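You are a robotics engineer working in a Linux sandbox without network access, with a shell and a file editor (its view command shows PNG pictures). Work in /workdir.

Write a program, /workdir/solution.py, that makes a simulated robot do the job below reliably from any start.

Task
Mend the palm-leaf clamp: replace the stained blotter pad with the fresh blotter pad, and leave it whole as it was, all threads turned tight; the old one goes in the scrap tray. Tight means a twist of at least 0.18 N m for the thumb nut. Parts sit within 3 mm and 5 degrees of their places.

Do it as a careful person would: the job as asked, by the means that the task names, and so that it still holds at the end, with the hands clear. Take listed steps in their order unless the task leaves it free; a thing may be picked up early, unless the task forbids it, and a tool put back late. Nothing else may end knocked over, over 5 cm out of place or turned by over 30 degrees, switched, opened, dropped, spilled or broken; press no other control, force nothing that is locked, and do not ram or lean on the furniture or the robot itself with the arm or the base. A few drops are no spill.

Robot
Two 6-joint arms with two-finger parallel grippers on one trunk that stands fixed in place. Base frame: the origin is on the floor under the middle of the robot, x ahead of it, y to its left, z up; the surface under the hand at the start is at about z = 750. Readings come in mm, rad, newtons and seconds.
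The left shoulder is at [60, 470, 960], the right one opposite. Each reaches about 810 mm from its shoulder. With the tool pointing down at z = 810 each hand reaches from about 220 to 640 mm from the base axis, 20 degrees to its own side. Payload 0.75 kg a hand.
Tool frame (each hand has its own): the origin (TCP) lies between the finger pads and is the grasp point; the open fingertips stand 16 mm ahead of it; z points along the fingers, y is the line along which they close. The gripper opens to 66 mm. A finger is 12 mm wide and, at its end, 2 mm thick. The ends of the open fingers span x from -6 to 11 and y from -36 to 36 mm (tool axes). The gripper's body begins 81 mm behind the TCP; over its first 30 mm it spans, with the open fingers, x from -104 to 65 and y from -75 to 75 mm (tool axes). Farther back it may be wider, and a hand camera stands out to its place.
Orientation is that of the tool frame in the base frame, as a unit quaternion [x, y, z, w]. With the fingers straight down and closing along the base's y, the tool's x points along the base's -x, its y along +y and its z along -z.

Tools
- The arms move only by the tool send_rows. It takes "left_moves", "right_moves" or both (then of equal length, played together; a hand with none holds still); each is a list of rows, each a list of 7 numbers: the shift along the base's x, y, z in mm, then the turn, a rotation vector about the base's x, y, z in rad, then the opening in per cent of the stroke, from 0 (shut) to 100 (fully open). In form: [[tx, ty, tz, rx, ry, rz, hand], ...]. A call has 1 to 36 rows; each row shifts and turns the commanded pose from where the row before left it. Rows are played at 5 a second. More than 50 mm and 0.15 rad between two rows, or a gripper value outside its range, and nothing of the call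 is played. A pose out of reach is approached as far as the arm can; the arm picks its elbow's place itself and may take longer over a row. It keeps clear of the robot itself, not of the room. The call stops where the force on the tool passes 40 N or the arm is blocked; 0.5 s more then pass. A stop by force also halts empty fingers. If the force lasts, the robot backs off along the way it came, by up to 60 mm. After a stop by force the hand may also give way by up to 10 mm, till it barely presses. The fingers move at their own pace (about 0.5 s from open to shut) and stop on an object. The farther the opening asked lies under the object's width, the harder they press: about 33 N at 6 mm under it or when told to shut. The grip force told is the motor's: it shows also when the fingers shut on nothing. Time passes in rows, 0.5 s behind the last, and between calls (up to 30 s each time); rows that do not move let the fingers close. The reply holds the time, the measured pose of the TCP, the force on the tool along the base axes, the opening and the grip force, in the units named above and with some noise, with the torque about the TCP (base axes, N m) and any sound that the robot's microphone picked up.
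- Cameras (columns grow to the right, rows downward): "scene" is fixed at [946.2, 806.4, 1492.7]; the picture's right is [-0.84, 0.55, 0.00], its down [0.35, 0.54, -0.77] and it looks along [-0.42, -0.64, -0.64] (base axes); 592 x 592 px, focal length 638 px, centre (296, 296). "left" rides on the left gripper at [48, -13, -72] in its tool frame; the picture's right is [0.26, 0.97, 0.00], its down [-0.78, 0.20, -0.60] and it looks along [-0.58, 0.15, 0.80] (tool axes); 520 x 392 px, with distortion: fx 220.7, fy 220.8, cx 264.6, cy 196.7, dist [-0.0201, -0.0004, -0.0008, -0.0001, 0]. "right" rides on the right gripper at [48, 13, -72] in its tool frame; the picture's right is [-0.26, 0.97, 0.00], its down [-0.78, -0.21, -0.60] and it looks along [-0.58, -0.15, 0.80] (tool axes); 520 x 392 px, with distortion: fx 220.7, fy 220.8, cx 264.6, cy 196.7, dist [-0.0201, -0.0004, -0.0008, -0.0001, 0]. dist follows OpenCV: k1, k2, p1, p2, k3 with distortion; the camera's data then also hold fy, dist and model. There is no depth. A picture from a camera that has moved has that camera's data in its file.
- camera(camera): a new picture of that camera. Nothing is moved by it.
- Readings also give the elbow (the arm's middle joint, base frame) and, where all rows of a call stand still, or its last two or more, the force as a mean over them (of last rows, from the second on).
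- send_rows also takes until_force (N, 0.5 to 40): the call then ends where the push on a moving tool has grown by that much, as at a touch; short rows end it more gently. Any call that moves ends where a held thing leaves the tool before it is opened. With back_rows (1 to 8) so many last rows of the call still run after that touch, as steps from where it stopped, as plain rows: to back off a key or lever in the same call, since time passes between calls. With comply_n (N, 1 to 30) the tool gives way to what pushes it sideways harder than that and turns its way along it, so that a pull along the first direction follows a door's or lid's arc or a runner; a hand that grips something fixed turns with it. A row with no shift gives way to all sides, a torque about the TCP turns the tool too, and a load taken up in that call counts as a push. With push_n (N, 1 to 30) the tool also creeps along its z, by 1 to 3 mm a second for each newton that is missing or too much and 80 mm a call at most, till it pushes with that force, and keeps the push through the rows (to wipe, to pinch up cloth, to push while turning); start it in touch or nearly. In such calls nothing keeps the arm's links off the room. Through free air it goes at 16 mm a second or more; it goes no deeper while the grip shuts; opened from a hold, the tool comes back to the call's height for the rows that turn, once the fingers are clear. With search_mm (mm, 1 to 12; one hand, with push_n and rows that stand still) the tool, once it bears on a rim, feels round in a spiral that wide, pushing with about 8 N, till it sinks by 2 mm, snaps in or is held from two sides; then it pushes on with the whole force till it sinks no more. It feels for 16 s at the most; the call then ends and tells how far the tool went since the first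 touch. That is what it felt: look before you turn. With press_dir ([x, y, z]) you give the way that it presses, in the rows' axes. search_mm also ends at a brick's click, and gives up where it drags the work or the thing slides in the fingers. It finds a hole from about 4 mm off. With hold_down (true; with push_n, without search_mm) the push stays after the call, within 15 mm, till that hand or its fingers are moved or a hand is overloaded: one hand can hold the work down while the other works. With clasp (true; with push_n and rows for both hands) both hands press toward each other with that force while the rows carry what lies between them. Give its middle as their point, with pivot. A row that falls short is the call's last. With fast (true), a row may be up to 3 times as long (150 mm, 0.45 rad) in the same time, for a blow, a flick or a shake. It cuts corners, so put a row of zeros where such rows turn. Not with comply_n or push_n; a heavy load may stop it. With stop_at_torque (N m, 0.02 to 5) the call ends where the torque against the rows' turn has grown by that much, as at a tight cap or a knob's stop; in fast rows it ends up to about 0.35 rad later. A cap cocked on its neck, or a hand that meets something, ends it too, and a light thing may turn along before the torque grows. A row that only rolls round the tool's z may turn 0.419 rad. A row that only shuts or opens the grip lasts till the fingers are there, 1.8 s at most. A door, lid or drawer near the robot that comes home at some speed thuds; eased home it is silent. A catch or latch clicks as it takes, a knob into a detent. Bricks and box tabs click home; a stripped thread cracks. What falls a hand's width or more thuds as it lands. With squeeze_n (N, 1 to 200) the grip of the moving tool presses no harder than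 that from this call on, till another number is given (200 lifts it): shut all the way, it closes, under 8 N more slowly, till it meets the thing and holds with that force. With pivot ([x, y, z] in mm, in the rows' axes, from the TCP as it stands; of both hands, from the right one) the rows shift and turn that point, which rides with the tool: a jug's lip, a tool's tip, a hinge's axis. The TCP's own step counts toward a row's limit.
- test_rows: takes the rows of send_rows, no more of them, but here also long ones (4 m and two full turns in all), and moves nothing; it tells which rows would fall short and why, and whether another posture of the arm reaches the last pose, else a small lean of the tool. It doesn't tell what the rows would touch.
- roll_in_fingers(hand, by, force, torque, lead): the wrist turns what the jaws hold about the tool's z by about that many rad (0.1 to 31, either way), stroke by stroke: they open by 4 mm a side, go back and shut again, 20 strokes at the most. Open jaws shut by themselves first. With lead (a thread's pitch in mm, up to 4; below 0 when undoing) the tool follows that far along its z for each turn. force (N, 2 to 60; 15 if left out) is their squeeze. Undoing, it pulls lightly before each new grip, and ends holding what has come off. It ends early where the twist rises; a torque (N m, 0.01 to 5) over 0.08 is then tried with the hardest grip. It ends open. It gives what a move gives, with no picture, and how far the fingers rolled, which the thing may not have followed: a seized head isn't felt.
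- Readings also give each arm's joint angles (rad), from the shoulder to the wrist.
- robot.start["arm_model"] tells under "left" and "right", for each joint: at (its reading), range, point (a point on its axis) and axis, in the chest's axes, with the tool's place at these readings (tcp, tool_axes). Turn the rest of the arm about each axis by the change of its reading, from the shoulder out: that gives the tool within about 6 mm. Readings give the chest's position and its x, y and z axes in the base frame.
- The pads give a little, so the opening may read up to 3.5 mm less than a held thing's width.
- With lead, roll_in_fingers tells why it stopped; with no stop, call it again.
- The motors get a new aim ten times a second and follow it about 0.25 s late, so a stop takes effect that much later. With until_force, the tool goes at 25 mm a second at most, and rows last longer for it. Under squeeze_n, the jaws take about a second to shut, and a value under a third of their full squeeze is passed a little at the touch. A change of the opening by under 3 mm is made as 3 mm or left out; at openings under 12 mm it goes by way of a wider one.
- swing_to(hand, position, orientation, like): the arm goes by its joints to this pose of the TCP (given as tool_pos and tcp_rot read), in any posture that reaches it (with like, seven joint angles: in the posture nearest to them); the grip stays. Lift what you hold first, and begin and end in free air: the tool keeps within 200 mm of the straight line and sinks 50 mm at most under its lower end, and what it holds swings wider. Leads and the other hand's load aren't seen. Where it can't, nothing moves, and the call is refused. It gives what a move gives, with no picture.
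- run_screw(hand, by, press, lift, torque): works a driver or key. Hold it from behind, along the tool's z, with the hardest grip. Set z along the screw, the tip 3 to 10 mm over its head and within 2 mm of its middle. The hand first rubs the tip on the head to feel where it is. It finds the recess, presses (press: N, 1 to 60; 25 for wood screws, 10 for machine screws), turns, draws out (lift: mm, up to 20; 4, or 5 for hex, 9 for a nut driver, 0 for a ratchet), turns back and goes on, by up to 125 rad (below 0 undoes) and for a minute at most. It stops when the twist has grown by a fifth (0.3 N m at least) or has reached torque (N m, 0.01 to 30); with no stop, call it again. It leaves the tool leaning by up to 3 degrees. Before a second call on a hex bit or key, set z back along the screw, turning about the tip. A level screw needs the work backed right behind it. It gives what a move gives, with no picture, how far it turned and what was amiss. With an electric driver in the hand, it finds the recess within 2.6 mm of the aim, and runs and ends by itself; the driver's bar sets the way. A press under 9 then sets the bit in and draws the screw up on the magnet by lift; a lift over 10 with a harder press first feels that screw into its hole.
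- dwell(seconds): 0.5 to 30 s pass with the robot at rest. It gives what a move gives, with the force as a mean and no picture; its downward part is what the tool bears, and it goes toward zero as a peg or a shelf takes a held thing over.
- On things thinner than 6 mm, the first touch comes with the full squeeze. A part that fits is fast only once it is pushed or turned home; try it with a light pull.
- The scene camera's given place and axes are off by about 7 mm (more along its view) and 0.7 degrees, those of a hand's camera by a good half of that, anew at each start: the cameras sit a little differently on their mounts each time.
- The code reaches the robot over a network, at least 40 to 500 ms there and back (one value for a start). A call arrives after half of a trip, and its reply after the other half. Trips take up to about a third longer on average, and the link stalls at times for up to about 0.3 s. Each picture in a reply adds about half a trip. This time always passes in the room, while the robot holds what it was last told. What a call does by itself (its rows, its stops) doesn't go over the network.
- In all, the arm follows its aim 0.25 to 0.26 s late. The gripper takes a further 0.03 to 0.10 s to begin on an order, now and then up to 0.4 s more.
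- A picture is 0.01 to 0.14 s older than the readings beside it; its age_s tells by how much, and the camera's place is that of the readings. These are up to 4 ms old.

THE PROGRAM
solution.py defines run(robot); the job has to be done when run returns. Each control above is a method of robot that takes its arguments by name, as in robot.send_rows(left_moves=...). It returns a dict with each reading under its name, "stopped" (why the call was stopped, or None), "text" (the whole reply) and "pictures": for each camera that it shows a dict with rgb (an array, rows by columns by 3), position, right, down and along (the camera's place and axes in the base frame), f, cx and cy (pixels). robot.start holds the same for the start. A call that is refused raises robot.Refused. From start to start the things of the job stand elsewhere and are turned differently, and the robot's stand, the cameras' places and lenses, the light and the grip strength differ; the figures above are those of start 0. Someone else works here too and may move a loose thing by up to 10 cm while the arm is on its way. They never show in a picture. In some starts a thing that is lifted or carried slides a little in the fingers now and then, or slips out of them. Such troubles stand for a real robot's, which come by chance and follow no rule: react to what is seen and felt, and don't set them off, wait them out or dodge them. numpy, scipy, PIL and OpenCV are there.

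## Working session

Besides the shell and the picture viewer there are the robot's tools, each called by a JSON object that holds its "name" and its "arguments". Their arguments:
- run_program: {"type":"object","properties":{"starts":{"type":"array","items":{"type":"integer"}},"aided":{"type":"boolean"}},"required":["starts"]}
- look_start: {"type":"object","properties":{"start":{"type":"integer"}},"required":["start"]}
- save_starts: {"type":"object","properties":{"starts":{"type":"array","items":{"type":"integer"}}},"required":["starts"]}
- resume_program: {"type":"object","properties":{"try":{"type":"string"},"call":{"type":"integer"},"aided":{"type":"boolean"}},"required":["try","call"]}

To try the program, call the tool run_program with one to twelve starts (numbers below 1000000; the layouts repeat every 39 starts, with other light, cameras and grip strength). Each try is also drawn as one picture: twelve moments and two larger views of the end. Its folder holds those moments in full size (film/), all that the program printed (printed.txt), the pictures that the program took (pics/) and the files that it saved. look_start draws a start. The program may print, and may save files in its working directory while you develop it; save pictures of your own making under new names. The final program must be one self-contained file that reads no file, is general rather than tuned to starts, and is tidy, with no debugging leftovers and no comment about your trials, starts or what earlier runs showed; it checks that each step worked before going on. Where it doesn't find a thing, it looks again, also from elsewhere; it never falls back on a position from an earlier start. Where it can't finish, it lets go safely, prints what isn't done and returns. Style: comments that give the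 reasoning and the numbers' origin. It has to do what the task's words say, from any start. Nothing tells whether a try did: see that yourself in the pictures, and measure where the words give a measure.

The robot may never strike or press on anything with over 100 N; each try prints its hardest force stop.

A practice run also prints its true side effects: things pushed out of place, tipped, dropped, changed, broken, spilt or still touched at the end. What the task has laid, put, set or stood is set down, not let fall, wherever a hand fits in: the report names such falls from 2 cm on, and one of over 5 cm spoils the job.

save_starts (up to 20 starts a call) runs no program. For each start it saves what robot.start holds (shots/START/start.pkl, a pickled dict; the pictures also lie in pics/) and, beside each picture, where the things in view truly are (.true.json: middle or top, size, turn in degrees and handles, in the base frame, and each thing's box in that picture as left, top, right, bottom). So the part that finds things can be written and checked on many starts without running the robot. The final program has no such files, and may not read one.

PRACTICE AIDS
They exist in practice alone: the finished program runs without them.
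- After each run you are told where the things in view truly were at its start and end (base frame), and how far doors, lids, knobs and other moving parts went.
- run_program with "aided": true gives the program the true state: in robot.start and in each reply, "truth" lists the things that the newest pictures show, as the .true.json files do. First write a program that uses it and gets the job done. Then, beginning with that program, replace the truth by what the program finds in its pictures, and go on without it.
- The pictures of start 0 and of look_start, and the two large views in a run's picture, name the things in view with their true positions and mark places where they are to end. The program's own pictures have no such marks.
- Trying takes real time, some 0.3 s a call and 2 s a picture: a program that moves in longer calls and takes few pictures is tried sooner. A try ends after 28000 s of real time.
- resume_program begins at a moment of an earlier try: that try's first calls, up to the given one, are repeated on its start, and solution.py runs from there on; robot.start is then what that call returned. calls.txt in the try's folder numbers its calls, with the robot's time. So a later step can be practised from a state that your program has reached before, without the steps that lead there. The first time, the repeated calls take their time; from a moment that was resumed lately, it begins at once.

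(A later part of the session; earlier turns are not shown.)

```bash
cd /workdir && sed -n 1,420p dev/p4_job.py
```

```text
# ---------------------------------------------------------------- the job

# Where a hand looks round from (x, y toward its own side, lean); high enough to pass over the leaflet.
LOOKOUTS = [(330, 130, 0.26), (230, 60, 0.0), (230, 280, 0.0), (420, 200, 0.26), (340, 300, 0.26), (330, 20, 0.26)]
LOOKOUT_HEIGHT = TABLE + 290
# The table in front of the robot, as a grid on which free room is sought.
GRID_X, GRID_Y = np.arange(205, 600, 5.0), np.arange(-450, 455, 5.0)
LANE = np.array([31, 133])      # half of the room that is kept for a plate
# A post's chamfer catches what is within 1.8 mm, and its shoulder, 9 mm further down, lets pass what is
# within 1 mm.  After three straight tries, aims 1.1 mm to each side are tried.
AIMS = [(0, 0)] * 3 + [(1.1 * np.cos(a), 1.1 * np.sin(a)) for a in 2 * np.pi / 3 * np.array([0, 1, 2, 0.5, 1.5, 2.5])]
# Ways to take a plate, best first: how far short of its middle, the greatest lean and the greatest reach.
# From 20 mm the camera sees both holes; nearer the end the hand reaches farther, or gets past a neighbour.
GRASPS = [(20, 0, 588), (20, 0.3, 580), (40, 0.5, 580), (-15, 0.3, 580), (60, 0.6, 585), (-50, 0.3, 580), (85, 0.7, 592)]
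# Ways to take a loose nut, best first: the heading, as a multiple of the arm's own, and the lean.
NUT_GRASPS = sorted(((share, lean) for share in np.arange(-1, 3, 0.5) for lean in (0, 0.25, -0.25, 0.45, -0.5, 0.7)),
                    key=lambda way: abs(way[0] - 0.8) + 4 * abs(way[1]))
# Ways to press on a plate, likewise; the share of the heading counts from straight across the plate.
PRESSES = [(0, 0.0), (0, 0.25), (0, -0.25), (0, 0.45), (0, -0.45), (2, 0.0), (2, 0.25)]
LEANS = (-0.55, 0.8)    # beyond these the hand's back or its camera would come within 20 mm of the table
TIGHT = 0.25            # N m: the 0.18 asked for and twice the noise of 0.03; the fingers slip at about 0.35
TIGHT_ENOUGH = 0.21     # N m, where they slip sooner
SEAT_STIFFNESS = 0.28   # N m for each rad that a seated nut is turned on
WRIST_FRICTION = 0.08   # N m, till it has been measured
TRIES = 10              # of each step


class Job:
    def __init__(self, robot):
        self.robot = robot
        self.mishaps = (Mishap, robot.Refused, ValueError, cv2.error)       # the last two from a fit gone astray
        self.stained = Plate("stained pad", "green", 50, 10)
        self.fresh = Plate("fresh pad", "white", 50, 10)
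        below = [Plate("bottom pad", "white", 50, 10), Plate("dark bundle", "wood", 50, 13)]
        above = [Plate("pale bundle", "yellow", 50, 13), Plate("top pad", "white", 50, 10),
                 Plate("board", "red", 54, 16)]
        self.nuts = [Nut("left nut", POST_AT), Nut("right nut", -POST_AT)]
        for a, b in (self.nuts, (self.fresh, above[1])):
            a.twin, b.twin = b, a
        self.clamp = Clamp(below + [self.stained] + above, list(self.nuts))
        self.tray = Tray("scrap tray", "blue", *TRAY)
        self.placed = [self.clamp, self.tray, self.fresh]       # all that is neither held nor on the clamp
        self.arms = [Arm(robot, name, self.placed) for name in ("left", "right")]
        self.pile = []                  # the plates that lie on each other, from the table up
        self.lost = None                # a thing that isn't where it was
        self.blocked = None             # the grid, with 1 where the table isn't bare
        self.leaflet = None             # the same, with 1 only where the tall leaflet stands
        self.lanes = []                 # where plates will be passed on, and where they will be piled
        self.shunned = []               # places where something went wrong with a load
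        self.failed = []                # where the hand has failed to get hold of the thing that it is after
        self.active = self.arms[0]      # the arm that is out over the table
        self.worker = None              # the arm that handles the plates at the clamp
        self.steps = [("find the clamp, the tray and the fresh pad", self.survey)]
        self.steps += [(f"take the {nut.name} off", self.take_nut_off, nut) for nut in self.nuts]
        self.steps += [(f"take the {plate.name} off", self.pile_up, plate) for plate in above[::-1]]
        self.steps += [("put the stained pad into the scrap tray", self.scrap, self.stained)]
        self.steps += [(f"put the {plate.name} on", self.put_plate_on, plate) for plate in [self.fresh] + above]
        self.steps += [(f"screw the {nut.name} tight", self.put_nut_on, nut) for nut in self.nuts]
        self.steps += [("look the clamp over", self.finish)]

    # ---- getting about

    def nearest(self, point):
        """The arm whose shoulder is nearer; the left if it is a near thing."""
        return self.arms[0] if point[1] > -12 else self.arms[1]

    def owner(self, nut):
        return self.nearest(self.clamp.at(nut.post, 0, 0)[:3, 3])

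    def other(self, arm):
        return self.arms[arm is self.arms[0]]

    def park(self, arm):
        self.travel(arm, hand_pose((230, 330 * arm.side, TABLE + 240), arm.heading / 2))

    def clearance(self, arm, T):
        """The height of the TCP at which hand and load, placed as in T, pass 15 mm over all that is known."""
        points, hand = apply(T, [(x, y, TIP + 4) for x in (-50, 50) for y in (-55, 55)]), apply(T, HAND)
        points[:, 2], droop = T[2, 3] - TIP - 4, 0.0
        if arm.held:        # sliding in the fingers, it may pitch by 6 degrees
            points = np.vstack([points, apply(T @ arm.hold, arm.held.corners())])
            droop = 0.11 * np.linalg.norm(apply(arm.hold, arm.held.corners()), axis=1).max()
        low, high = points.min(0) - 15, points.max(0) + 15
        lift = TABLE + NUT_HEIGHT - low[2]
        for thing in self.placed:
            if thing.pose is not None:
                box = apply(thing.pose, thing.corners())
                if np.all(box.min(0)[:2] < high[:2]) and np.all(box.max(0)[:2] > low[:2]):
                    lift = max(lift, box[:, 2].max() + droop - low[2])
                over = np.all((hand > box.min(0) - 15)[:, :2] & (hand < box.max(0) + 15)[:, :2], 1)     # where it leans
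                lift = np.max(box[:, 2].max() + 15 - hand[over, 2], initial=lift)
        return T[2, 3] + lift

    def travel(self, arm, T):
        """Go round by the corner nearest to the robot and farthest from the leaflet, which stands
        to the clamp's left.  A load is carried low, so that it wouldn't fall far.  Only one arm
        is out at a time; the other waits high up on its own side."""
        if self.active is not arm:
            self.park(self.active)
        self.active = arm
        A = arm.tool()
        route = np.array([A[:2, 3], np.minimum(A[:2, 3], T[:2, 3]), T[:2, 3]])
        marks = np.r_[0, np.cumsum(np.linalg.norm(np.diff(route, axis=0), axis=1) + 1e-6)]
        # For a wide turn of the hand, the shorter way round may lie outside the wrist's range.
        headings = [arm.outward(P[:3, 3]) + arm.roll(P) for P in (A, T)]
        halfway = between(A, T, 0.5) if np.ptp(headings) < 2.5 else hand_pose(A[:3, 3], np.mean(headings))
        poses = []
        for share in np.linspace(0, 1, int(marks[-1] / 25) + 3):
            poses.append(between(A, halfway, 2 * share) if share < 0.5 else between(halfway, T, 2 * share - 1))
            poses[-1][:2, 3] = [np.interp(share * marks[-1], marks, route[:, k]) for k in (0, 1)]
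        needed = [self.clearance(arm, P) for P in poses]
        for k, P in enumerate(poses):
            P[2, 3] = max(needed[max(k - 2, 0):k + 3]) if arm.held else max(*needed, A[2, 3], T[2, 3])
        poses[0][2, 3] = max(poses[0][2, 3], A[2, 3])
        if arm.adrift:
            arm.move(raised(poses[0], 10))
            arm.swing(raised(poses[0], 10))
        arm.move(*poses, T)

    @staticmethod
    def lookout(arm, x, y, lean):
        return hand_pose((x, y * arm.side, LOOKOUT_HEIGHT), 0.0, lean)

    # ---- finding things

    def look_for(self, arm, thing, radius, turn=np.pi / 2, around=None):
        """Look far and wide, but for a nut not at the leaflet, which has pictures of nuts."""
        view = arm.view()
        if isinstance(thing, Nut) and self.leaflet.any():
            rows, columns = np.nonzero(self.leaflet)
            view.cover(apply(inverse(arm.camera(view)), np.c_[GRID_X[columns], GRID_Y[rows], np.full(len(rows), TABLE)]))
        return arm.locate(thing, radius, turn, view=view, around=around)

    def search(self, thing, arms):
        """Look for the thing from one place after the other, beginning near where it was.  What has
        fallen is hard to tell from the lookouts, so the table is first combed from lower down."""
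        def in_view(T):
            return T[:2, 3] + (50, 0) + 300 * T[:2, 2]

        low = [(self.nearest((x, y)), hand_pose((x, y, TABLE + 200), 0.0), 130)
               for x in (STAND[0] + 70, STAND[0] + 180) for y in range(-300, 301, 100) if thing.askew]
        rounds = [[(arm, T, radius) for arm, T, radius in low if self.has_room(arm, T, thing, 15)]]
        rounds += [[(arm, self.lookout(arm, *spot), 250) for spot in LOOKOUTS] for arm in arms]
        for stations in rounds:
            if thing.pose is not None:
                stations.sort(key=lambda station: np.linalg.norm(in_view(station[1]) - thing.pose[:2, 3]))
            for arm, T, radius in stations:
                self.travel(arm, T)
                if self.look_for(arm, thing, radius, around=in_view(T)):
                    return
        raise Failure(f"the {thing.name} can't be found")

    def calibrate(self, arm):
        """Three views of the clamp from different sides tell the errors of all the arm's joints.
        A view that doesn't bear out the earlier ones throws doubt on those."""
        agreeing = 0
        for back, aside, height, heading in [(60, 30, 210, 0.0), (70, 70, 170, 0.7), (0, 60, 165, 1.0)] * 3:
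            point = self.clamp.pose[:3, 3] + (-back, min(aside, 30) if arm.side > 0 else -aside - 30, height)
            self.travel(arm, hand_pose(point, heading * arm.heading))
            agreeing = agreeing + 1 if arm.locate(self.clamp, 60, 0.2, still=agreeing > 0) else 0
            if agreeing >= 3 and heading == 1:
                return
            if not agreeing:
                arm.error, arm.doubt = arm.unseen()
        raise Mishap("the views of the clamp don't agree")

    def survey(self):
        for arm in self.arms:
            views = [arm.view(arm.robot.start["pictures"][arm.name])]
            for share in (0.6, 0.3, 0.0):       # each turn gives the fingers another background
                arm.swing(hand_pose((260, 250 * arm.side, LOOKOUT_HEIGHT), share * arm.heading, 0.1))
                views.append(arm.view())
            arm.mount = find_mount(views, arm.given_mount)
        self.search(self.clamp, self.arms)
        self.worker = self.nearest(self.clamp.pose[:3, 3])
        self.calibrate(self.worker)
        measured, helper, views = self.clamp.pose, self.other(self.worker), []
        for arm, spots in ((self.worker, (0, 1, 2)), (helper, (5, 1, 0))):
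            for spot in spots:
                self.travel(arm, self.lookout(arm, *LOOKOUTS[spot]))
                views.append((arm, arm.view()))
                if arm is helper:
                    arm.locate(self.clamp, 80, 0.25, still=True, view=views[-1][1])
        self.clamp.pose = measured
        self.clamp.place_parts()
        for thing in (self.tray, self.fresh):
            self.search(thing, self.arms[::-1])
        bare = np.max([view.from_above("wood", arm.camera(view), GRID_X, GRID_Y, TABLE) for arm, view in views], 0)
        self.blocked = cv2.morphologyEx((bare <= 0).astype("f4"), cv2.MORPH_OPEN, np.ones((2, 2)))     # knots and glints
        # The leaflet is what lies beyond the bare strip in front, past the clamp's left end.
        beyond = (GRID_Y[:, None] > self.clamp.pose[1, 3] + BED[0] / 2 + 15) & (np.cumsum(self.blocked == 0, 1) > 6)
        self.leaflet = cv2.morphologyEx(self.blocked * beyond, cv2.MORPH_OPEN, np.ones((7, 7)))
        self.lanes = []
        self.keep_lane(self.passing_spot(self.stained, self.arms, 155))
        self.keep_lane(self.pile_spot(self.stained))

    def keep_lane(self, spot):
        if spot is None:
            raise Mishap("no room for the plates is seen on the table")
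        self.lanes.append(spot[:2, 3])

    def free_spot(self, thing, wish, arms, reserved=()):
        """Room for the thing and the fingers: nearest to the wish, in easy reach of these arms, and where
        the gripper's body (75 mm) clears a nut on the clamp (14 mm) and, by 5 mm, the robot's stand.
        What is better avoided, such as the reserved boxes, has a price in mm of way."""
        x, y = np.meshgrid(GRID_X, GRID_Y)
        plate, half = isinstance(thing, Plate), np.array([thing.width, thing.length]) / 2
        cost = np.hypot(x - wish[0], y - wish[1])
        # The hand's side passes over 10 mm of the leaflet's sloping front; at a nut it may lean toward it.
        for grid, size, price in ((self.blocked, half + (20, 12), 3e4), (self.leaflet, half + 10, 1e6),
                                  (self.leaflet, (65, 105 if plate else 150), 4e3)):
            cells = tuple(2 * (np.array(size) // 5).astype(int) + 1)
            cost += price * cv2.blur(grid, cells, borderType=cv2.BORDER_REPLICATE)
        boxes = list(reserved) + [(point, (20, 20), 500) for point in self.shunned]
        for other in self.placed:
            if other not in (thing, self.clamp):
                box, nut = apply(other.pose, other.corners())[:, :2], isinstance(other, Nut)
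                if nut:
                    box = other.middle()[:2] + np.outer((-1, 1), (NUT_RADIUS, NUT_RADIUS))
                boxes += [(box, (2, 2), np.inf), (box, (6 if nut and plate else 22, 5 if nut else 16), 1500)]
        for box, margin, price in boxes:
            low, high = np.atleast_2d(box).min(0) - half - margin, np.atleast_2d(box).max(0) + half + margin
            cost[(x > low[0]) & (x < high[0]) & (y > low[1]) & (y < high[1])] += price
        least_x = max(265 - arm.stand_gap(hand_pose((260, wish[1], TABLE + 20), arm.heading)) for arm in arms)
        cost[(x > self.clamp.pose[0, 3] - 100) | (x < least_x)] = np.inf
        # The hands in their usual grasp, and the one that holds a plate as it does.
        P = flat(0, 0, TABLE, np.pi / 2)
        hands = [(arm, hand_pose((0, plate * GRASPS[0][0] * arm.side, TABLE), arm.heading), 0) for arm in arms]
        hands += [(arm, self.placing(arm, P), 6) for arm in arms if plate and arm.held]
        for arm, T, slack in hands:
            wrist = T[:3, 3] - WRIST * T[:3, 2] - arm.shoulder
            reach = np.hypot(np.hypot(x + wrist[0], y + wrist[1]), wrist[2])
            cost[(reach > EASY_REACH + slack) | (reach < LEAST_REACH - 1 - slack)] = np.inf
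        best = np.unravel_index(cost.argmin(), cost.shape)
        return pose(p=(x[best], y[best], 0)) @ P if cost[best] < 6000 else None

    @staticmethod
    def reserve(lanes):
        """For each lane the plate's own room, and that of the fingers at its middle."""
        return [(lane, margin, price) for lane in lanes for margin, price in ((LANE, 3000), ((51, 45), 150))]

    def passing_spot(self, plate, arms, back=140):
        """As far toward the helper's side as the worker reaches, and if there is room, midway between
        the stand and the tray: the two arms may disagree by over 10 mm."""
        return self.free_spot(plate, (self.clamp.pose[0, 3] - back, -95 * self.worker.side), arms)

    def pile_spot(self, plate):
        """In line with the passing spot, and with room for the nuts between the two."""
        wish = self.lanes[0] + (0, (LENGTH + 100) * self.worker.side)
        return self.free_spot(plate, wish, [self.worker], self.reserve(self.lanes[:1]))

    def nut_spot(self, arm, nut):
        """In reach of the arm that will put it on, at the end of a lane, and not where a plate would
        land that slipped on its way from the posts."""
        owner, side = self.owner(nut), self.worker.side
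        wish = self.lanes[1] + (0, 18 * np.sign(nut.post) - 168 * side)
        if owner is not self.worker:
            wish = self.lanes[0] - (0, 160 * side)
        landing = self.clamp.pose[:2, 3], (120, 130), 300
        return self.free_spot(nut, wish, [arm, owner], self.reserve(self.lanes) + [landing])

    def tipping_spot(self, arm, nut):
        """Where the hand has room to lean fully either way."""
        for aside in (0, 30, -30, 60, -60, 100, 150):
            for back in (140, 130, 120, 110, 170, 200):
                spot = self.free_spot(nut, self.clamp.pose[:2, 3] + (-back, aside * arm.side), [arm])
                if spot is not None and all(self.has_room(arm, nut.grasp(arm.heading, lean, spot), nut, 10)
                                            for lean in LEANS):
                    return spot
        return None

    def has_room(self, arm, G, thing, spare=0):
        """Whether the open hand can get to G, and there is clear of all but the thing, with so much to
        spare at its sides; a grasp that is under way is let off a little, with a spare below zero.
        The last 4 mm of the fingers may come close to what the thing lies on."""
        points = apply(G, HAND + spare * np.sign(HAND) * (1, 1, 0))[HAND[:, 2] < TIP - 4]
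        rows = np.searchsorted(GRID_Y[:-1], points[:, 1] - 10)
        columns = np.searchsorted(GRID_X[:-1], points[:, 0] - 0.35 * (points[:, 2] - TABLE))
        return (points[:, 2].min() > TABLE - 2 and not self.leaflet[rows, columns].any()
                and not any(other.meets(points).any() for other in arm.others(thing))
                and arm.reaches(G, 0.055 if spare < 0 else 0.08) and arm.stand_gap(G) > spare)

    def see(self, arm, thing):
        """Look at a thing from where the hand stands.  If that fails, someone may have moved it by 100 mm,
        or the arm's errors have changed by four times as much as usual."""
        if arm.locate(thing):
            return
        arm.doubt[:6, :6] += 0.004 ** 2 * np.eye(6)
        if not self.look_for(arm, thing, 130):
            self.lost = thing
            raise Mishap(f"the {thing.name} isn't where it was")

    def close_in(self, arm, thing, hover, within):
        """Bring the hand to hover(), which depends on the thing's pose, looking again at each stage."""
        for attempt in range(7):
            near = attempt > 0 and arm.miss(hover())[0] < 15 and apart(arm.tool(), hover())[1] < 0.2
            if near:
                arm.aim(hover(), within)
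            else:
                self.travel(arm, raised(hover(), 45))
            self.see(arm, thing)
            aside, above = arm.miss(hover())
            if near and aside < 2 * within and abs(above) < 2.5:
                return
        raise arm.astray(f"the hand doesn't come to rest over the {thing.name}")

    # ---- carrying

    def strike_off(self, thing):
        for group in (self.clamp.plates, self.clamp.nuts, self.placed, self.pile):
            if thing in group:
                group.remove(thing)

    def lift(self, arm, thing):
        self.strike_off(thing)
        self.failed = []
        arm.held, arm.hold = thing, inverse(arm.tool()) @ thing.pose
        arm.hold[1, 3] = 0.0        # the fingers centre it
        arm.rise(max(15, self.clearance(arm, arm.tool()) - arm.tool()[2, 3]), 5.0, touch=True)
        if arm.push() < -HELD_FAST - 5:
            arm.held, self.lost = None, thing
            raise Mishap(f"the {thing.name} is held fast")
        arm.check_hold()

    def placing(self, arm, P):
        """The hand's pose that puts what it holds at P; a plate, which way round suits the arm."""
        turns = (0, np.pi) if isinstance(arm.held, Plate) else (0,)
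        return max([P @ flat(0, 0, 0, turn) @ inverse(arm.hold) for turn in turns], key=lambda T: arm.side * T[1, 0])

    def set_down(self, arm, P, mark=None):
        """Lay the held thing at P, or at P in the frame of a mark that is looked at on the way."""
        thing, gap = arm.held, mark.height + 3 if mark else 12.0
        if P is None:
            raise Failure(f"there is no room on the table for the {thing.name}")

        def place():
            return P if mark is None else mark.pose @ P

        def hover():
            return raised(self.placing(arm, place()), gap)

        if mark:    # from straight above the load would hide it
            self.travel(arm, pose(p=(-100, 0, 15)) @ hover())
            self.see(arm, mark)
        self.travel(arm, raised(hover(), 15))
        arm.check_hold()
        arm.aim(hover(), 2.0)
        if mark:
            self.see(arm, mark)
        arm.come_down(hover(), gap + 1.5, touch=True)
        thing.rest, thing.pose = place()[2, 3], arm.held_pose()
        if thing.pose[2, 3] > thing.rest + 8:       # the thinnest thing that may be under it has 10 mm
            raise Mishap(f"the {thing.name} doesn't get down")
        arm.release(thing)
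        thing.askew &= isinstance(thing, Nut)       # a nut may topple, and has yet to be seen upright
        if not thing.askew:
            thing.pose = flat(*thing.pose[:2, 3], thing.rest, yaw_of(thing.pose))
        self.placed.append(thing)
        arm.withdraw()
        self.shunned.append(thing.pose[:2, 3])
        self.see(arm, thing)
        self.shunned.pop()

    def put_on_pile(self, arm):
        plate, top = arm.held, self.pile[-1] if self.pile else None
        self.set_down(arm, raised(top.pose, top.height) if top else self.pile_spot(plate))
        self.pile.append(plate)

    def put_aside(self, arm):
        """Lay the held thing on a free spot; a nut as nearly upright as the hand can lean."""
        thing = arm.held
        if isinstance(thing, Plate):
            spot = self.passing_spot(thing, [arm])
            return self.put_on_pile(arm) if spot is None and arm is self.worker else self.set_down(arm, spot)
        lean = np.clip(np.arctan2(-arm.hold[0, 2], -arm.hold[2, 2]), *LEANS)
        spot = None if arm.held_pose()[2, 2] > 0.95 and -0.3 < lean < 0.62 else self.tipping_spot(arm, thing)
        P = self.nut_spot(arm, thing) if spot is None else spot
        if P is not None:
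            while thing.askew and abs(lean) > 0.1 and not self.has_room(arm, thing.grasp(arm.heading, lean, P), thing):
                lean *= 0.8
            tipped = hand_pose(np.zeros(3), arm.heading, lean) @ arm.hold
            P = pose(p=P[:3, 3] - (*apply(tipped, 8 * UP)[:2], thing.foot(tipped))) @ tipped
        self.set_down(arm, P)

    # ---- plates

    def plate_grasp(self, arm, plate, P, ways=GRASPS, spare=0):
        """Where the hand takes the plate if it lies at P, or None if there is no way to.  The fingertips
        stay well over what the plate lies on; leaning, their corner dips by 7 mm x sine."""
        heading = yaw_of(P) + np.pi * np.round((0.85 * arm.heading - yaw_of(P)) / np.pi)
        for offset, most, reach in ways:
            point = P[:3, 3] - offset * np.array([np.cos(heading), np.sin(heading), 0])
            G = arm.leaning(point + 0.4 * plate.height * UP, heading, TIP, most, reach)
            if G is not None and P[2, 2] > 0.7:
                G = P @ inverse(flat(*P[:3, 3], yaw_of(P))) @ raised(G, 7 * np.hypot(*G[:2, 2]))
                if P[2, 3] > TABLE + POST_TOP or plate in self.clamp.plates or self.has_room(arm, G, plate, spare):
                    return G
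        return None

    def pull_clear(self, arm, plate, spare, lead):
        """Where the fingers can't get round a plate, they press on it and pull it sideways, by as much as
        they need and the soft arm's lead.  The hand stands across the plate and leans to where there is room."""
        heading = (yaw_of(plate.pose) % np.pi) - np.pi / 2
        across = np.array([np.cos(heading), np.sin(heading), 0])

        def hover(turn, lean):
            sine, cosine = np.abs(plate.pose[2, 1:3]) + 1e-6
            point = plate.middle() + (min(plate.width / sine, plate.height / cosine) / 2 + 8) * UP
            return hand_pose(point, heading + turn * arm.heading, lean, TIP)

        def frees(way):
            P = flat(*(plate.middle() + way * across)[:2], TABLE, yaw_of(plate.pose))
            return self.plate_grasp(arm, plate, P, spare=spare + 3) is not None

        press = next((way for room in (20, 10, 0) for way in PRESSES
                      if self.has_room(arm, hover(*way), plate, room)), None)
        if press is None:
            self.lost = plate
            raise Mishap(f"the hand can't get at the {plate.name}")
```

```bash
cd /workdir && sed -n 420,881p dev/p4_job.py
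```

```text
            raise Mishap(f"the hand can't get at the {plate.name}")
        self.travel(arm, raised(hover(*press), 45))
        arm.locate(plate)       # from here the fingers may hide too much of it, and the last sight will do
        if self.plate_grasp(arm, plate, plate.pose, spare=spare) is not None:       # the other arm had misjudged it
            return
        arm.come_down(hover(*press))
        toward_lane = 30 * np.sign(self.clamp.pose[0, 3] - 140 - plate.pose[0, 3])
        way = next(filter(frees, sorted(range(-65, 70, 10), key=abs)), toward_lane)
        arm.wipe((way + np.sign(way) * lead) * across)
        arm.rise(60, touch=True)
        self.find_again(plate)

    def take_plate(self, arm, plate):
        gap = 0.6 * plate.height + 4.5      # hovering so, the fingertips are 4.5 mm over the plate
        ways = list(GRASPS)
        spare = (1, 6, 11)[len(self.failed) % 3 * plate.askew]      # a finger may have landed on what it leans on
        self.failed.append(plate.pose)

        def grasp():
            """A way that has once failed isn't gone back to, or the hand might waver between two."""
            self.clamp.place_parts()
            while ways and self.plate_grasp(arm, plate, plate.pose, ways[:1], spare - 2) is None:
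                ways.pop(0)
            if not ways:
                raise Mishap(f"the {arm.name} hand can't get round the {plate.name}")
            return self.plate_grasp(arm, plate, plate.pose, ways, spare - 2)

        for lead in (20, 20, 30, 30):
            if plate in self.placed and self.plate_grasp(arm, plate, plate.pose, spare=spare) is None:
                self.pull_clear(arm, plate, spare, lead)
        self.close_in(arm, self.clamp if plate in self.clamp.plates else plate, lambda: raised(grasp(), gap), 1.0)
        # Too deep, the fingers would take the plate below as well; they may still sink as they shut.
        margin = 0.4 * plate.height - 2
        for _ in range(5):
            arm.come_down(raised(grasp(), gap), gap)
            aside, above = arm.miss(grasp())
            if aside < 2.5 and abs(above) < margin:
                arm.grip(plate)
                if arm.miss(grasp())[1] > -margin - 0.3:
                    return self.lift(arm, plate)
                arm.fingers(STROKE)
        raise arm.astray(f"the fingers don't come to rest beside the {plate.name}")

    def bring_near(self, arm, plate):
        """Lay the plate where this arm can take it in the best way, if it doesn't lie so.  Before that, one
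        that has fallen is laid flat, and nuts that it has pushed into the lanes are put back."""
        if plate.askew:
            helper = self.nearest(plate.middle())
            self.take_plate(helper, plate)
            self.put_aside(helper)
        for nut in self.nuts:
            if nut in self.placed and np.any(np.all(np.abs(nut.middle()[:2] - self.lanes) < LANE + 10, 1)):
                self.stand_up(nut)
        if self.plate_grasp(arm, plate, plate.pose, GRASPS[:1]) is None:
            helper = self.nearest(plate.middle())
            self.take_plate(helper, plate)
            self.set_down(helper, self.passing_spot(plate, [arm, helper]))

    def sight_posts(self, arm, hover):
        """What the hand holds hides the posts, so they are sighted beforehand, from the very pose in
        which it will be put on.  Gives the arm's joint errors as they are there."""
        last = None
        for attempt in range(6):
            if attempt == 0 or arm.miss(hover())[0] > 15:
                self.travel(arm, raised(hover(), 30))
            else:
                arm.move(raised(hover(), 8), hover(), step=8.0)
            view = arm.view()
            if not arm.locate(self.clamp, view=view):
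                self.see(arm, self.clamp)
                continue
            self.clamp.pose = on_posts(view, arm.camera(view), self.clamp)
            read = arm.forward(view.joints) @ inverse(arm.forward(view.joints + arm.error)) @ self.clamp.pose
            posts = apply(read, [(x, 0, POST_TOP) for x in self.clamp.bare_posts()])
            if last is not None and np.abs(posts - last)[:, :2].max() < 1.0:
                return arm.error.copy()
            last = posts
        raise Mishap("the posts aren't seen clearly")

    def holes_height(self, arm):
        """Look at the held plate: how high its underside is at the higher of its holes, over the table."""
        arm.check_hold()
        return apply(inverse(self.clamp.pose) @ arm.held_pose(), [(-POST_AT, 0, 0), (POST_AT, 0, 0)])[:, 2].max()

    def put_on_posts(self, arm, plate):
        """Come down from just over the posts; the plate's height then tells whether they have gone in.
        A post that rubs tips the plate in the fingers till it wedges, so it is levelled stage by stage."""
        def target(height, offset=(0, 0)):
            return self.placing(arm, self.clamp.at(*offset, height))

        seat = self.clamp.top()
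        self.travel(arm, target(POST_TOP + 20))
        for offset in AIMS:
            if not arm.check_hold():
                raise Mishap(f"the {plate.name} isn't made out in the fingers")
            if arm.aim(target(POST_TOP + 5, offset), 0.8) > 5:
                raise arm.astray(f"the {plate.name} doesn't get over the posts")
            arm.come_down(target(POST_TOP + 5, offset), 11.0, touch=True)
            before, height = POST_TOP - 0.5, self.holes_height(arm)
            while seat + 2.5 < height < before - 2:
                arm.move(target(max(height - 13, seat - 2), offset), step=4.0, touch=True)
                before, height = height, self.holes_height(arm)
            if height < seat + 4:
                break
            arm.rise(POST_TOP + 18 - height, 5.0, touch=True)
        else:
            raise Mishap(f"the {plate.name} doesn't go onto the posts")
        arm.release(plate)
        self.clamp.plates.append(plate)
        self.clamp.place_parts()
        arm.withdraw()
        if not arm.locate(self.clamp):
            self.lost = plate
            raise Mishap(f"the {plate.name} isn't seen in its place")

    # ---- nuts

    def turning(self, arm, nut):
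        """The two headings between which the hand turns the nut, lower one first, and its lean.
        Upright it rolls by half turns.  At a far post it leans outward, which holds for a quarter turn."""
        point = self.clamp.at(nut.post, 0, POST_TOP + NUT_HEIGHT)[:3, 3]
        if arm.leaning(point, arm.heading, NUT_DEPTH, 0.0) is not None:
            return arm.heading - np.pi / 2, arm.heading + np.pi / 2, 0.0
        outward = arm.outward(point)
        T = arm.leaning(point, outward + np.pi / 4, NUT_DEPTH, 0.6, EASY_REACH + 4)
        if T is None:
            raise Failure(f"the {nut.name} is out of reach")
        return outward - np.pi / 4, outward + np.pi / 4, np.arccos(-T[2, 2])

    def turn(self, arm, T, P, angle):
        """Turn the hand from the pose T about the axis of a nut at P."""
        count = int(abs(angle) / (0.4 if upright(T) else 0.13)) + 1
        arm.sweep([turned(T, P[:3, 3], a) for a in np.linspace(0, angle, count + 1)])

    def grip_nut(self, arm, nut, heading, lean):
        """With the open fingers beside the nut: a grip off its axis would drag the clamp about."""
        for within in np.linspace(1.2, 2.0, 8):
            self.see(arm, nut)
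            G = nut.grasp(heading, lean)
            aside, above = arm.miss(G)
            if aside < within and abs(above) < 2.8:
                return arm.grip(nut)
            if aside > 9:
                break
            arm.come_down(G)
        raise arm.astray(f"the fingers don't come to rest beside the {nut.name}")

    def approach_nut(self, arm, nut, heading, lean):
        def hover():
            if nut in self.placed and not self.has_room(arm, nut.grasp(heading, lean), nut, -2):
                raise Mishap(f"the {nut.name} has moved to where the hand has no room")
            return raised(nut.grasp(heading, lean), 6)

        self.close_in(arm, nut, hover, 1.5)
        arm.come_down(hover(), 6)
        self.grip_nut(arm, nut, heading, lean)

    def stroke(self, arm, nut, start, end, lean):
        """Turn the gripped nut from one heading to the other."""
        self.turn(arm, nut.grasp(start, lean), nut.pose, end - start)
        if not arm.grips(nut):
            raise Mishap(f"the fingers have slid off the {nut.name}")
        nut.turns += (end - start) / (2 * np.pi)
        nut.rest = self.clamp.nut_height(nut)

    def new_grip(self, arm, nut, start, end, lean):
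        """Open, turn back from the end of a stroke to its start, and grip again."""
        arm.fingers(nut.width + 22)
        self.turn(arm, nut.grasp(end, lean), nut.pose, start - end)
        self.grip_nut(arm, nut, start, lean)

    def comes_off(self, arm, limit=HELD_FAST):
        """Pull ever harder, by some 3 N a step: the soft arm rises only if no thread holds the nut.
        From about 13 N on, the clamp would shift on the table."""
        before = arm.tool()
        for lead in np.arange(1.0, 18):
            arm.move(raised(before, lead), touch=True)
            if arm.miss(before)[1] > 3.5:
                return True
            if arm.push() < -limit:
                break
        arm.move(before, touch=True)
        arm.relax()
        return False

    def unscrew(self, arm, nut):
        """A pull on a fast nut drags the clamp, and a free one may fall when the fingers take a new grip."""
        low, high, lean = self.turning(arm, nut)
        self.clamp.place_parts()
        self.approach_nut(arm, nut, low, lean)
        due = THREAD_TURNS - 0.01
        for _ in range(int((THREAD_TURNS + 4) * 2 * np.pi / (high - low))):
            self.stroke(arm, nut, low, high, lean)
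            if nut.turns > due:
                before = arm.tool()
                if self.comes_off(arm, HELD_FAST + 2 * (nut.turns - THREAD_TURNS)):     # the arm may be a stiff one
                    nut.pose = arm.tool() @ inverse(before) @ nut.pose
                    return self.lift(arm, nut)
                due = nut.turns + 0.49
            self.new_grip(arm, nut, low, high, lean)
        raise Mishap(f"the {nut.name} doesn't come off")

    def take_nut(self, arm, nut, lean=None):
        """Take a loose nut, with this lean if one is given, from whichever side has room.  One that has
        toppled is taken across its axis, with the lean from which the hand can tip it up farthest."""
        choices = [[(share * arm.heading, slant if lean is None else lean) for share, slant in NUT_GRASPS]]
        axis = nut.pose[:3, 2]
        if axis[2] < 0.95:
            toward = np.arctan2(axis[1], axis[0]) if axis[2] > -0.95 else arm.heading
            half_turns = np.round((arm.heading - toward) / np.pi)
            tip = np.arccos(axis[2]) * (-1) ** half_turns
            best = np.clip(np.mean(LEANS) - tip / 2, *LEANS)
            slants = sorted(np.r_[best, -0.3, 0.0, 0.25, 0.45], key=lambda slant: abs(slant - best))
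            choices.insert(0, [(toward + np.pi * half_turns, slant) for slant in slants])
        for way, spare in ((way, spare) for ways in choices for spare in (6, 1) for way in ways):
            G = nut.grasp(*way)
            if all(np.any(np.greater(apart(G, T), (8, 0.1))) for T in self.failed) and self.has_room(arm, G, nut, spare):
                self.failed.append(G)
                self.approach_nut(arm, nut, *way)
                return self.lift(arm, nut)
        self.lost, self.failed = nut, []        # so it is looked at anew, and moved to a better place
        raise Mishap(f"the hand can't get at the {nut.name}")

    def stand_up(self, nut):
        """Bring a fallen nut upright onto a free spot.  Tipped to within 39 degrees, it drops onto its
        collar; from upside down that takes two goes, by way of its rim."""
        for _ in range(6):
            arm, stood = self.nearest(nut.pose[:3, 3]), nut.pose[2, 2] > 0.95
            self.take_nut(arm, nut)
            self.put_aside(arm)
            if arm.locate(nut, 30) and stood and nut.pose[2, 2] > 0.95:
                nut.askew, nut.rest, nut.pose = False, TABLE, flat(*nut.pose[:2, 3], TABLE, 0.0)
                return
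        raise Mishap(f"the {nut.name} doesn't stand up")

    def start_thread(self, arm, nut):
        """Take the nut to its post, press it on lightly and turn it, till a pull shows that the thread has it."""
        low, high, lean = self.turning(arm, nut)

        def over_post():
            return nut.grasp(high, lean, self.clamp.at(nut.post, 0, POST_TOP + 5))

        error = self.sight_posts(arm, over_post)
        self.take_nut(arm, nut, lean)
        arm.error = error
        for offset in AIMS:
            self.travel(arm, raised(over_post(), 15))
            if not arm.check_hold():
                raise Mishap(f"the {nut.name} isn't made out in the fingers")
            P = self.clamp.at(nut.post + offset[0], offset[1], POST_TOP + 5)
            T = pose(p=(P - over_post() @ arm.hold)[:3, 3]) @ over_post()
            arm.aim(T, 0.9)
            arm.come_down(T, 8.5, touch=True)
            self.turn(arm, raised(T, -8.5), P, low - high)
            if not self.comes_off(arm):
                break
        else:
            raise Mishap(f"the {nut.name} doesn't take its thread")
        arm.held = None
        nut.turns = THREAD_TURNS - (high - low) / (2 * np.pi)
        self.clamp.nuts.append(nut)
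        self.clamp.place_parts()
        self.new_grip(arm, nut, high, low, lean)

    def tighten(self, arm, nut):
        """Run the gripped nut down by quarter turns.  What the wrist reads while it runs freely is
        friction; what it reads beyond that is the twist, which is brought up in ever shorter steps
        till two readings agree, or till it grows no more because the fingers slip."""
        low, high, lean = self.turning(arm, nut)
        readings, most = [], 0.0
        for _ in range(int((THREAD_TURNS + 3) * 2 * np.pi / (high - low))):
            heading, twists = high, [0.0] * 3
            while heading > low + 1e-3:
                step = (TIGHT - most) / SEAT_STIFFNESS * (2 if nut.turns > 0.7 else 1)
                step = min(np.clip(step, 0.15, np.pi / 2), heading - low)
                self.stroke(arm, nut, heading, heading - step, lean)
                heading -= step
                readings.append(arm.torque())
                twists.append(readings[-1] - (np.median(readings[:12]) if len(readings) > 8 else WRIST_FRICTION))
                most = max(*twists[-2:], 0.7 * most)
                slipping = np.mean(twists[-4:]) > TIGHT_ENOUGH and twists[-1] < twists[-4] + 0.02
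                if min(twists[-2:]) > TIGHT or slipping:
                    return
            self.new_grip(arm, nut, high, low, lean)
        raise Mishap(f"the {nut.name} doesn't get tight")

    # ---- the steps; each begins with empty hands and goes on from wherever a mishap has left things

    def take_nut_off(self, nut):
        if nut in self.clamp.nuts:
            self.unscrew(self.owner(nut), nut)
            self.put_aside(self.owner(nut))
        elif nut.askew:
            self.stand_up(nut)

    def pile_up(self, plate):
        self.bring_near(self.worker, plate)
        self.take_plate(self.worker, plate)
        self.put_on_pile(self.worker)

    def in_tray(self, plate):
        corners = apply(inverse(self.tray.pose) @ plate.pose, plate.corners())
        return np.all(np.abs(corners) < (TRAY[0] / 2, TRAY[1] / 2, TRAY[2]))

    def scrap(self, plate):
        if not self.in_tray(plate):
            arm = self.nearest(self.tray.pose[:3, 3])
            self.bring_near(arm, plate)
            self.take_plate(arm, plate)
            self.set_down(arm, pose(p=(0, 0, TRAY_FLOOR)), self.tray)
        if not self.in_tray(plate):
            raise Mishap(f"the {plate.name} doesn't lie in the tray")

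    def put_plate_on(self, plate):
        arm = self.worker
        if plate not in self.clamp.plates:
            self.bring_near(arm, plate)
            error = self.sight_posts(arm, lambda: self.plate_grasp(arm, plate, self.clamp.at(0, 0, POST_TOP + 5)))
            self.take_plate(arm, plate)
            arm.error = error
            self.put_on_posts(arm, plate)

    def put_nut_on(self, nut):
        arm = self.owner(nut)
        if nut.askew or nut.turns >= THREAD_TURNS:      # it may have fallen, even onto its post
            self.take_nut_off(nut)
        if nut in self.clamp.nuts:
            self.approach_nut(arm, nut, *self.turning(arm, nut)[1:])
        else:
            self.start_thread(arm, nut)
        self.tighten(arm, nut)
        arm.release(nut)
        nut.turns = 0.0
        self.see(arm, nut)
        if nut.pose[2, 3] > self.clamp.nut_height(nut) + 2.5:
            nut.turns = (nut.pose[2, 3] - self.clamp.nut_height(nut)) / PITCH
            self.take_nut_off(nut)
            raise Mishap(f"the {nut.name} jammed before it was down")
        arm.withdraw()

    def finish(self):
        self.travel(self.worker, hand_pose(self.clamp.pose[:3, 3] + (-60, 30 * self.worker.side, 210), 0.0))
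        self.see(self.worker, self.clamp)
        self.park(self.worker)

    # ---- mishaps

    def look_round(self, things):
        """Look for the things round where they were: from where the hand is, and then from two sides
        of the first one.  Gives those that aren't seen."""
        arm, (x, y) = self.active, things[0].pose[:2, 3]
        x = np.clip(x - 60, STAND[0] + 70, self.clamp.pose[0, 3] - 110)
        for station in (None, (70 * arm.side, arm.heading), (0, 0.0)):
            if things and station:
                self.travel(arm, hand_pose((x, y + station[0], TABLE + 200), station[1]))
            things = [thing for thing in things if not self.look_for(arm, thing, 130, np.pi / 2 if thing.askew else 0.3)]
        return things

    def on_post(self, thing, P, within=7):
        P = inverse(self.clamp.pose) @ P
        return (isinstance(thing, Nut) and P[2, 2] > 0.97 and abs(P[2, 3] - POST_TOP + 3) < within
                and np.hypot(P[0, 3] - thing.post, P[1, 3]) < within)

    def find_again(self, thing):
        """A part that has fallen onto its posts is left there.  Elsewhere it may have pushed others about;
        one that it hides is looked for when its turn comes."""
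        if isinstance(thing, (Plate, Nut)):
            self.strike_off(thing)
            thing.askew = True
        self.lost = thing
        if self.look_round([thing]):
            arm = self.nearest(thing.pose[:3, 3])
            self.search(thing, [arm, self.other(arm)])
        if self.on_post(thing, thing.pose, 25):     # only a close look tells
            arm = self.owner(thing)
            self.travel(arm, raised(thing.grasp(*self.turning(arm, thing)[1:]), 40))
            self.see(arm, thing)
        self.lost = None
        P = inverse(self.clamp.pose) @ thing.pose
        if self.on_post(thing, thing.pose):
            thing.askew = False
            self.clamp.nuts.append(thing)
        elif (isinstance(thing, Plate) and P[2, 2] > 0.999
              and np.all(np.abs(P[:3, 3] - self.clamp.top() * UP) < (9, 9, 5))):
            thing.askew = False
            self.clamp.plates.append(thing)
        elif thing.askew:
            others = [other for other in self.nuts + self.pile[-1:] if other in self.placed
                      and np.all(np.abs(other.middle() - thing.middle())[:2]
                                 < (120, (thing.length + other.length) / 2 + 60))]
            self.placed.append(thing)
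            for other in others and self.look_round(others):
                if isinstance(other, Nut):
                    other.askew = True
                    self.look_round([other])
        self.clamp.place_parts()

    def empty_hands(self):
        arm = self.active
        arm.fingers(arm.opening)        # gives the fingers time to shut on nothing
        if arm.held and arm.grips(arm.held) and not self.on_post(arm.held, arm.held_pose()):     # the thread may have it
            self.shunned.append(arm.held_pose()[:2, 3])
            arm.rise(30, 5.0, touch=True)
            self.put_aside(arm)
        else:
            if arm.held:
                arm.held.pose, self.lost, arm.held = arm.held_pose(), arm.held, None
            arm.fingers(STROKE)
            arm.rise(60)

    def recover(self):
        """Get back to empty hands, with every thing's place known.  Where a grip has failed, what lies round
        about is seen anew, for the arm that saw it last may disagree with this one."""
        lost = self.lost
        if lost and self.active.held:       # the mark that a load was bound for
            self.lost = None
        self.empty_hands()
        for thing in {self.lost, lost} - {None}:
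            self.find_again(thing)
        near = [thing for T in self.failed[-1:] for thing in self.placed
                if thing.meets(T[None, :3, 3], 70).any() and thing not in self.pile[:-1] and not thing.askew]
        if near:
            self.look_round(near)

    def give_up(self):
        """Put down what is held, on a free spot or else where the hand stands, and take the hand away."""
        arm = self.active
        for way_out in (self.empty_hands, lambda: arm.held and self.lower(arm), lambda: self.park(arm)):
            try:
                way_out()
            except (Failure, *self.mishaps) as trouble:
                print(f"On the way out: {trouble}.")

    @staticmethod
    def lower(arm):
        while arm.held_pose()[2, 3] > TABLE + 3 and arm.push() < BLOCKED:
            arm.rise(-8, touch=True)
        arm.release(arm.held)
        arm.withdraw()

    def attempt(self, step, *things):
        for count in range(TRIES):
            try:
                if count:
                    self.recover()
                return step(*things)
            except self.mishaps as mishap:
                print(f"Trying again: {mishap}.")
        raise Failure(f"{TRIES} tries weren't enough")

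    def work(self):
        try:
            while self.steps:
                self.attempt(*self.steps[0][1:])
                self.steps.pop(0)
        except Failure as failure:
            print(f"Giving up: {failure}.  Not done: " + "; ".join(step[0] for step in self.steps) + ".")
            self.give_up()


def run(robot):
    Job(robot).work()
```

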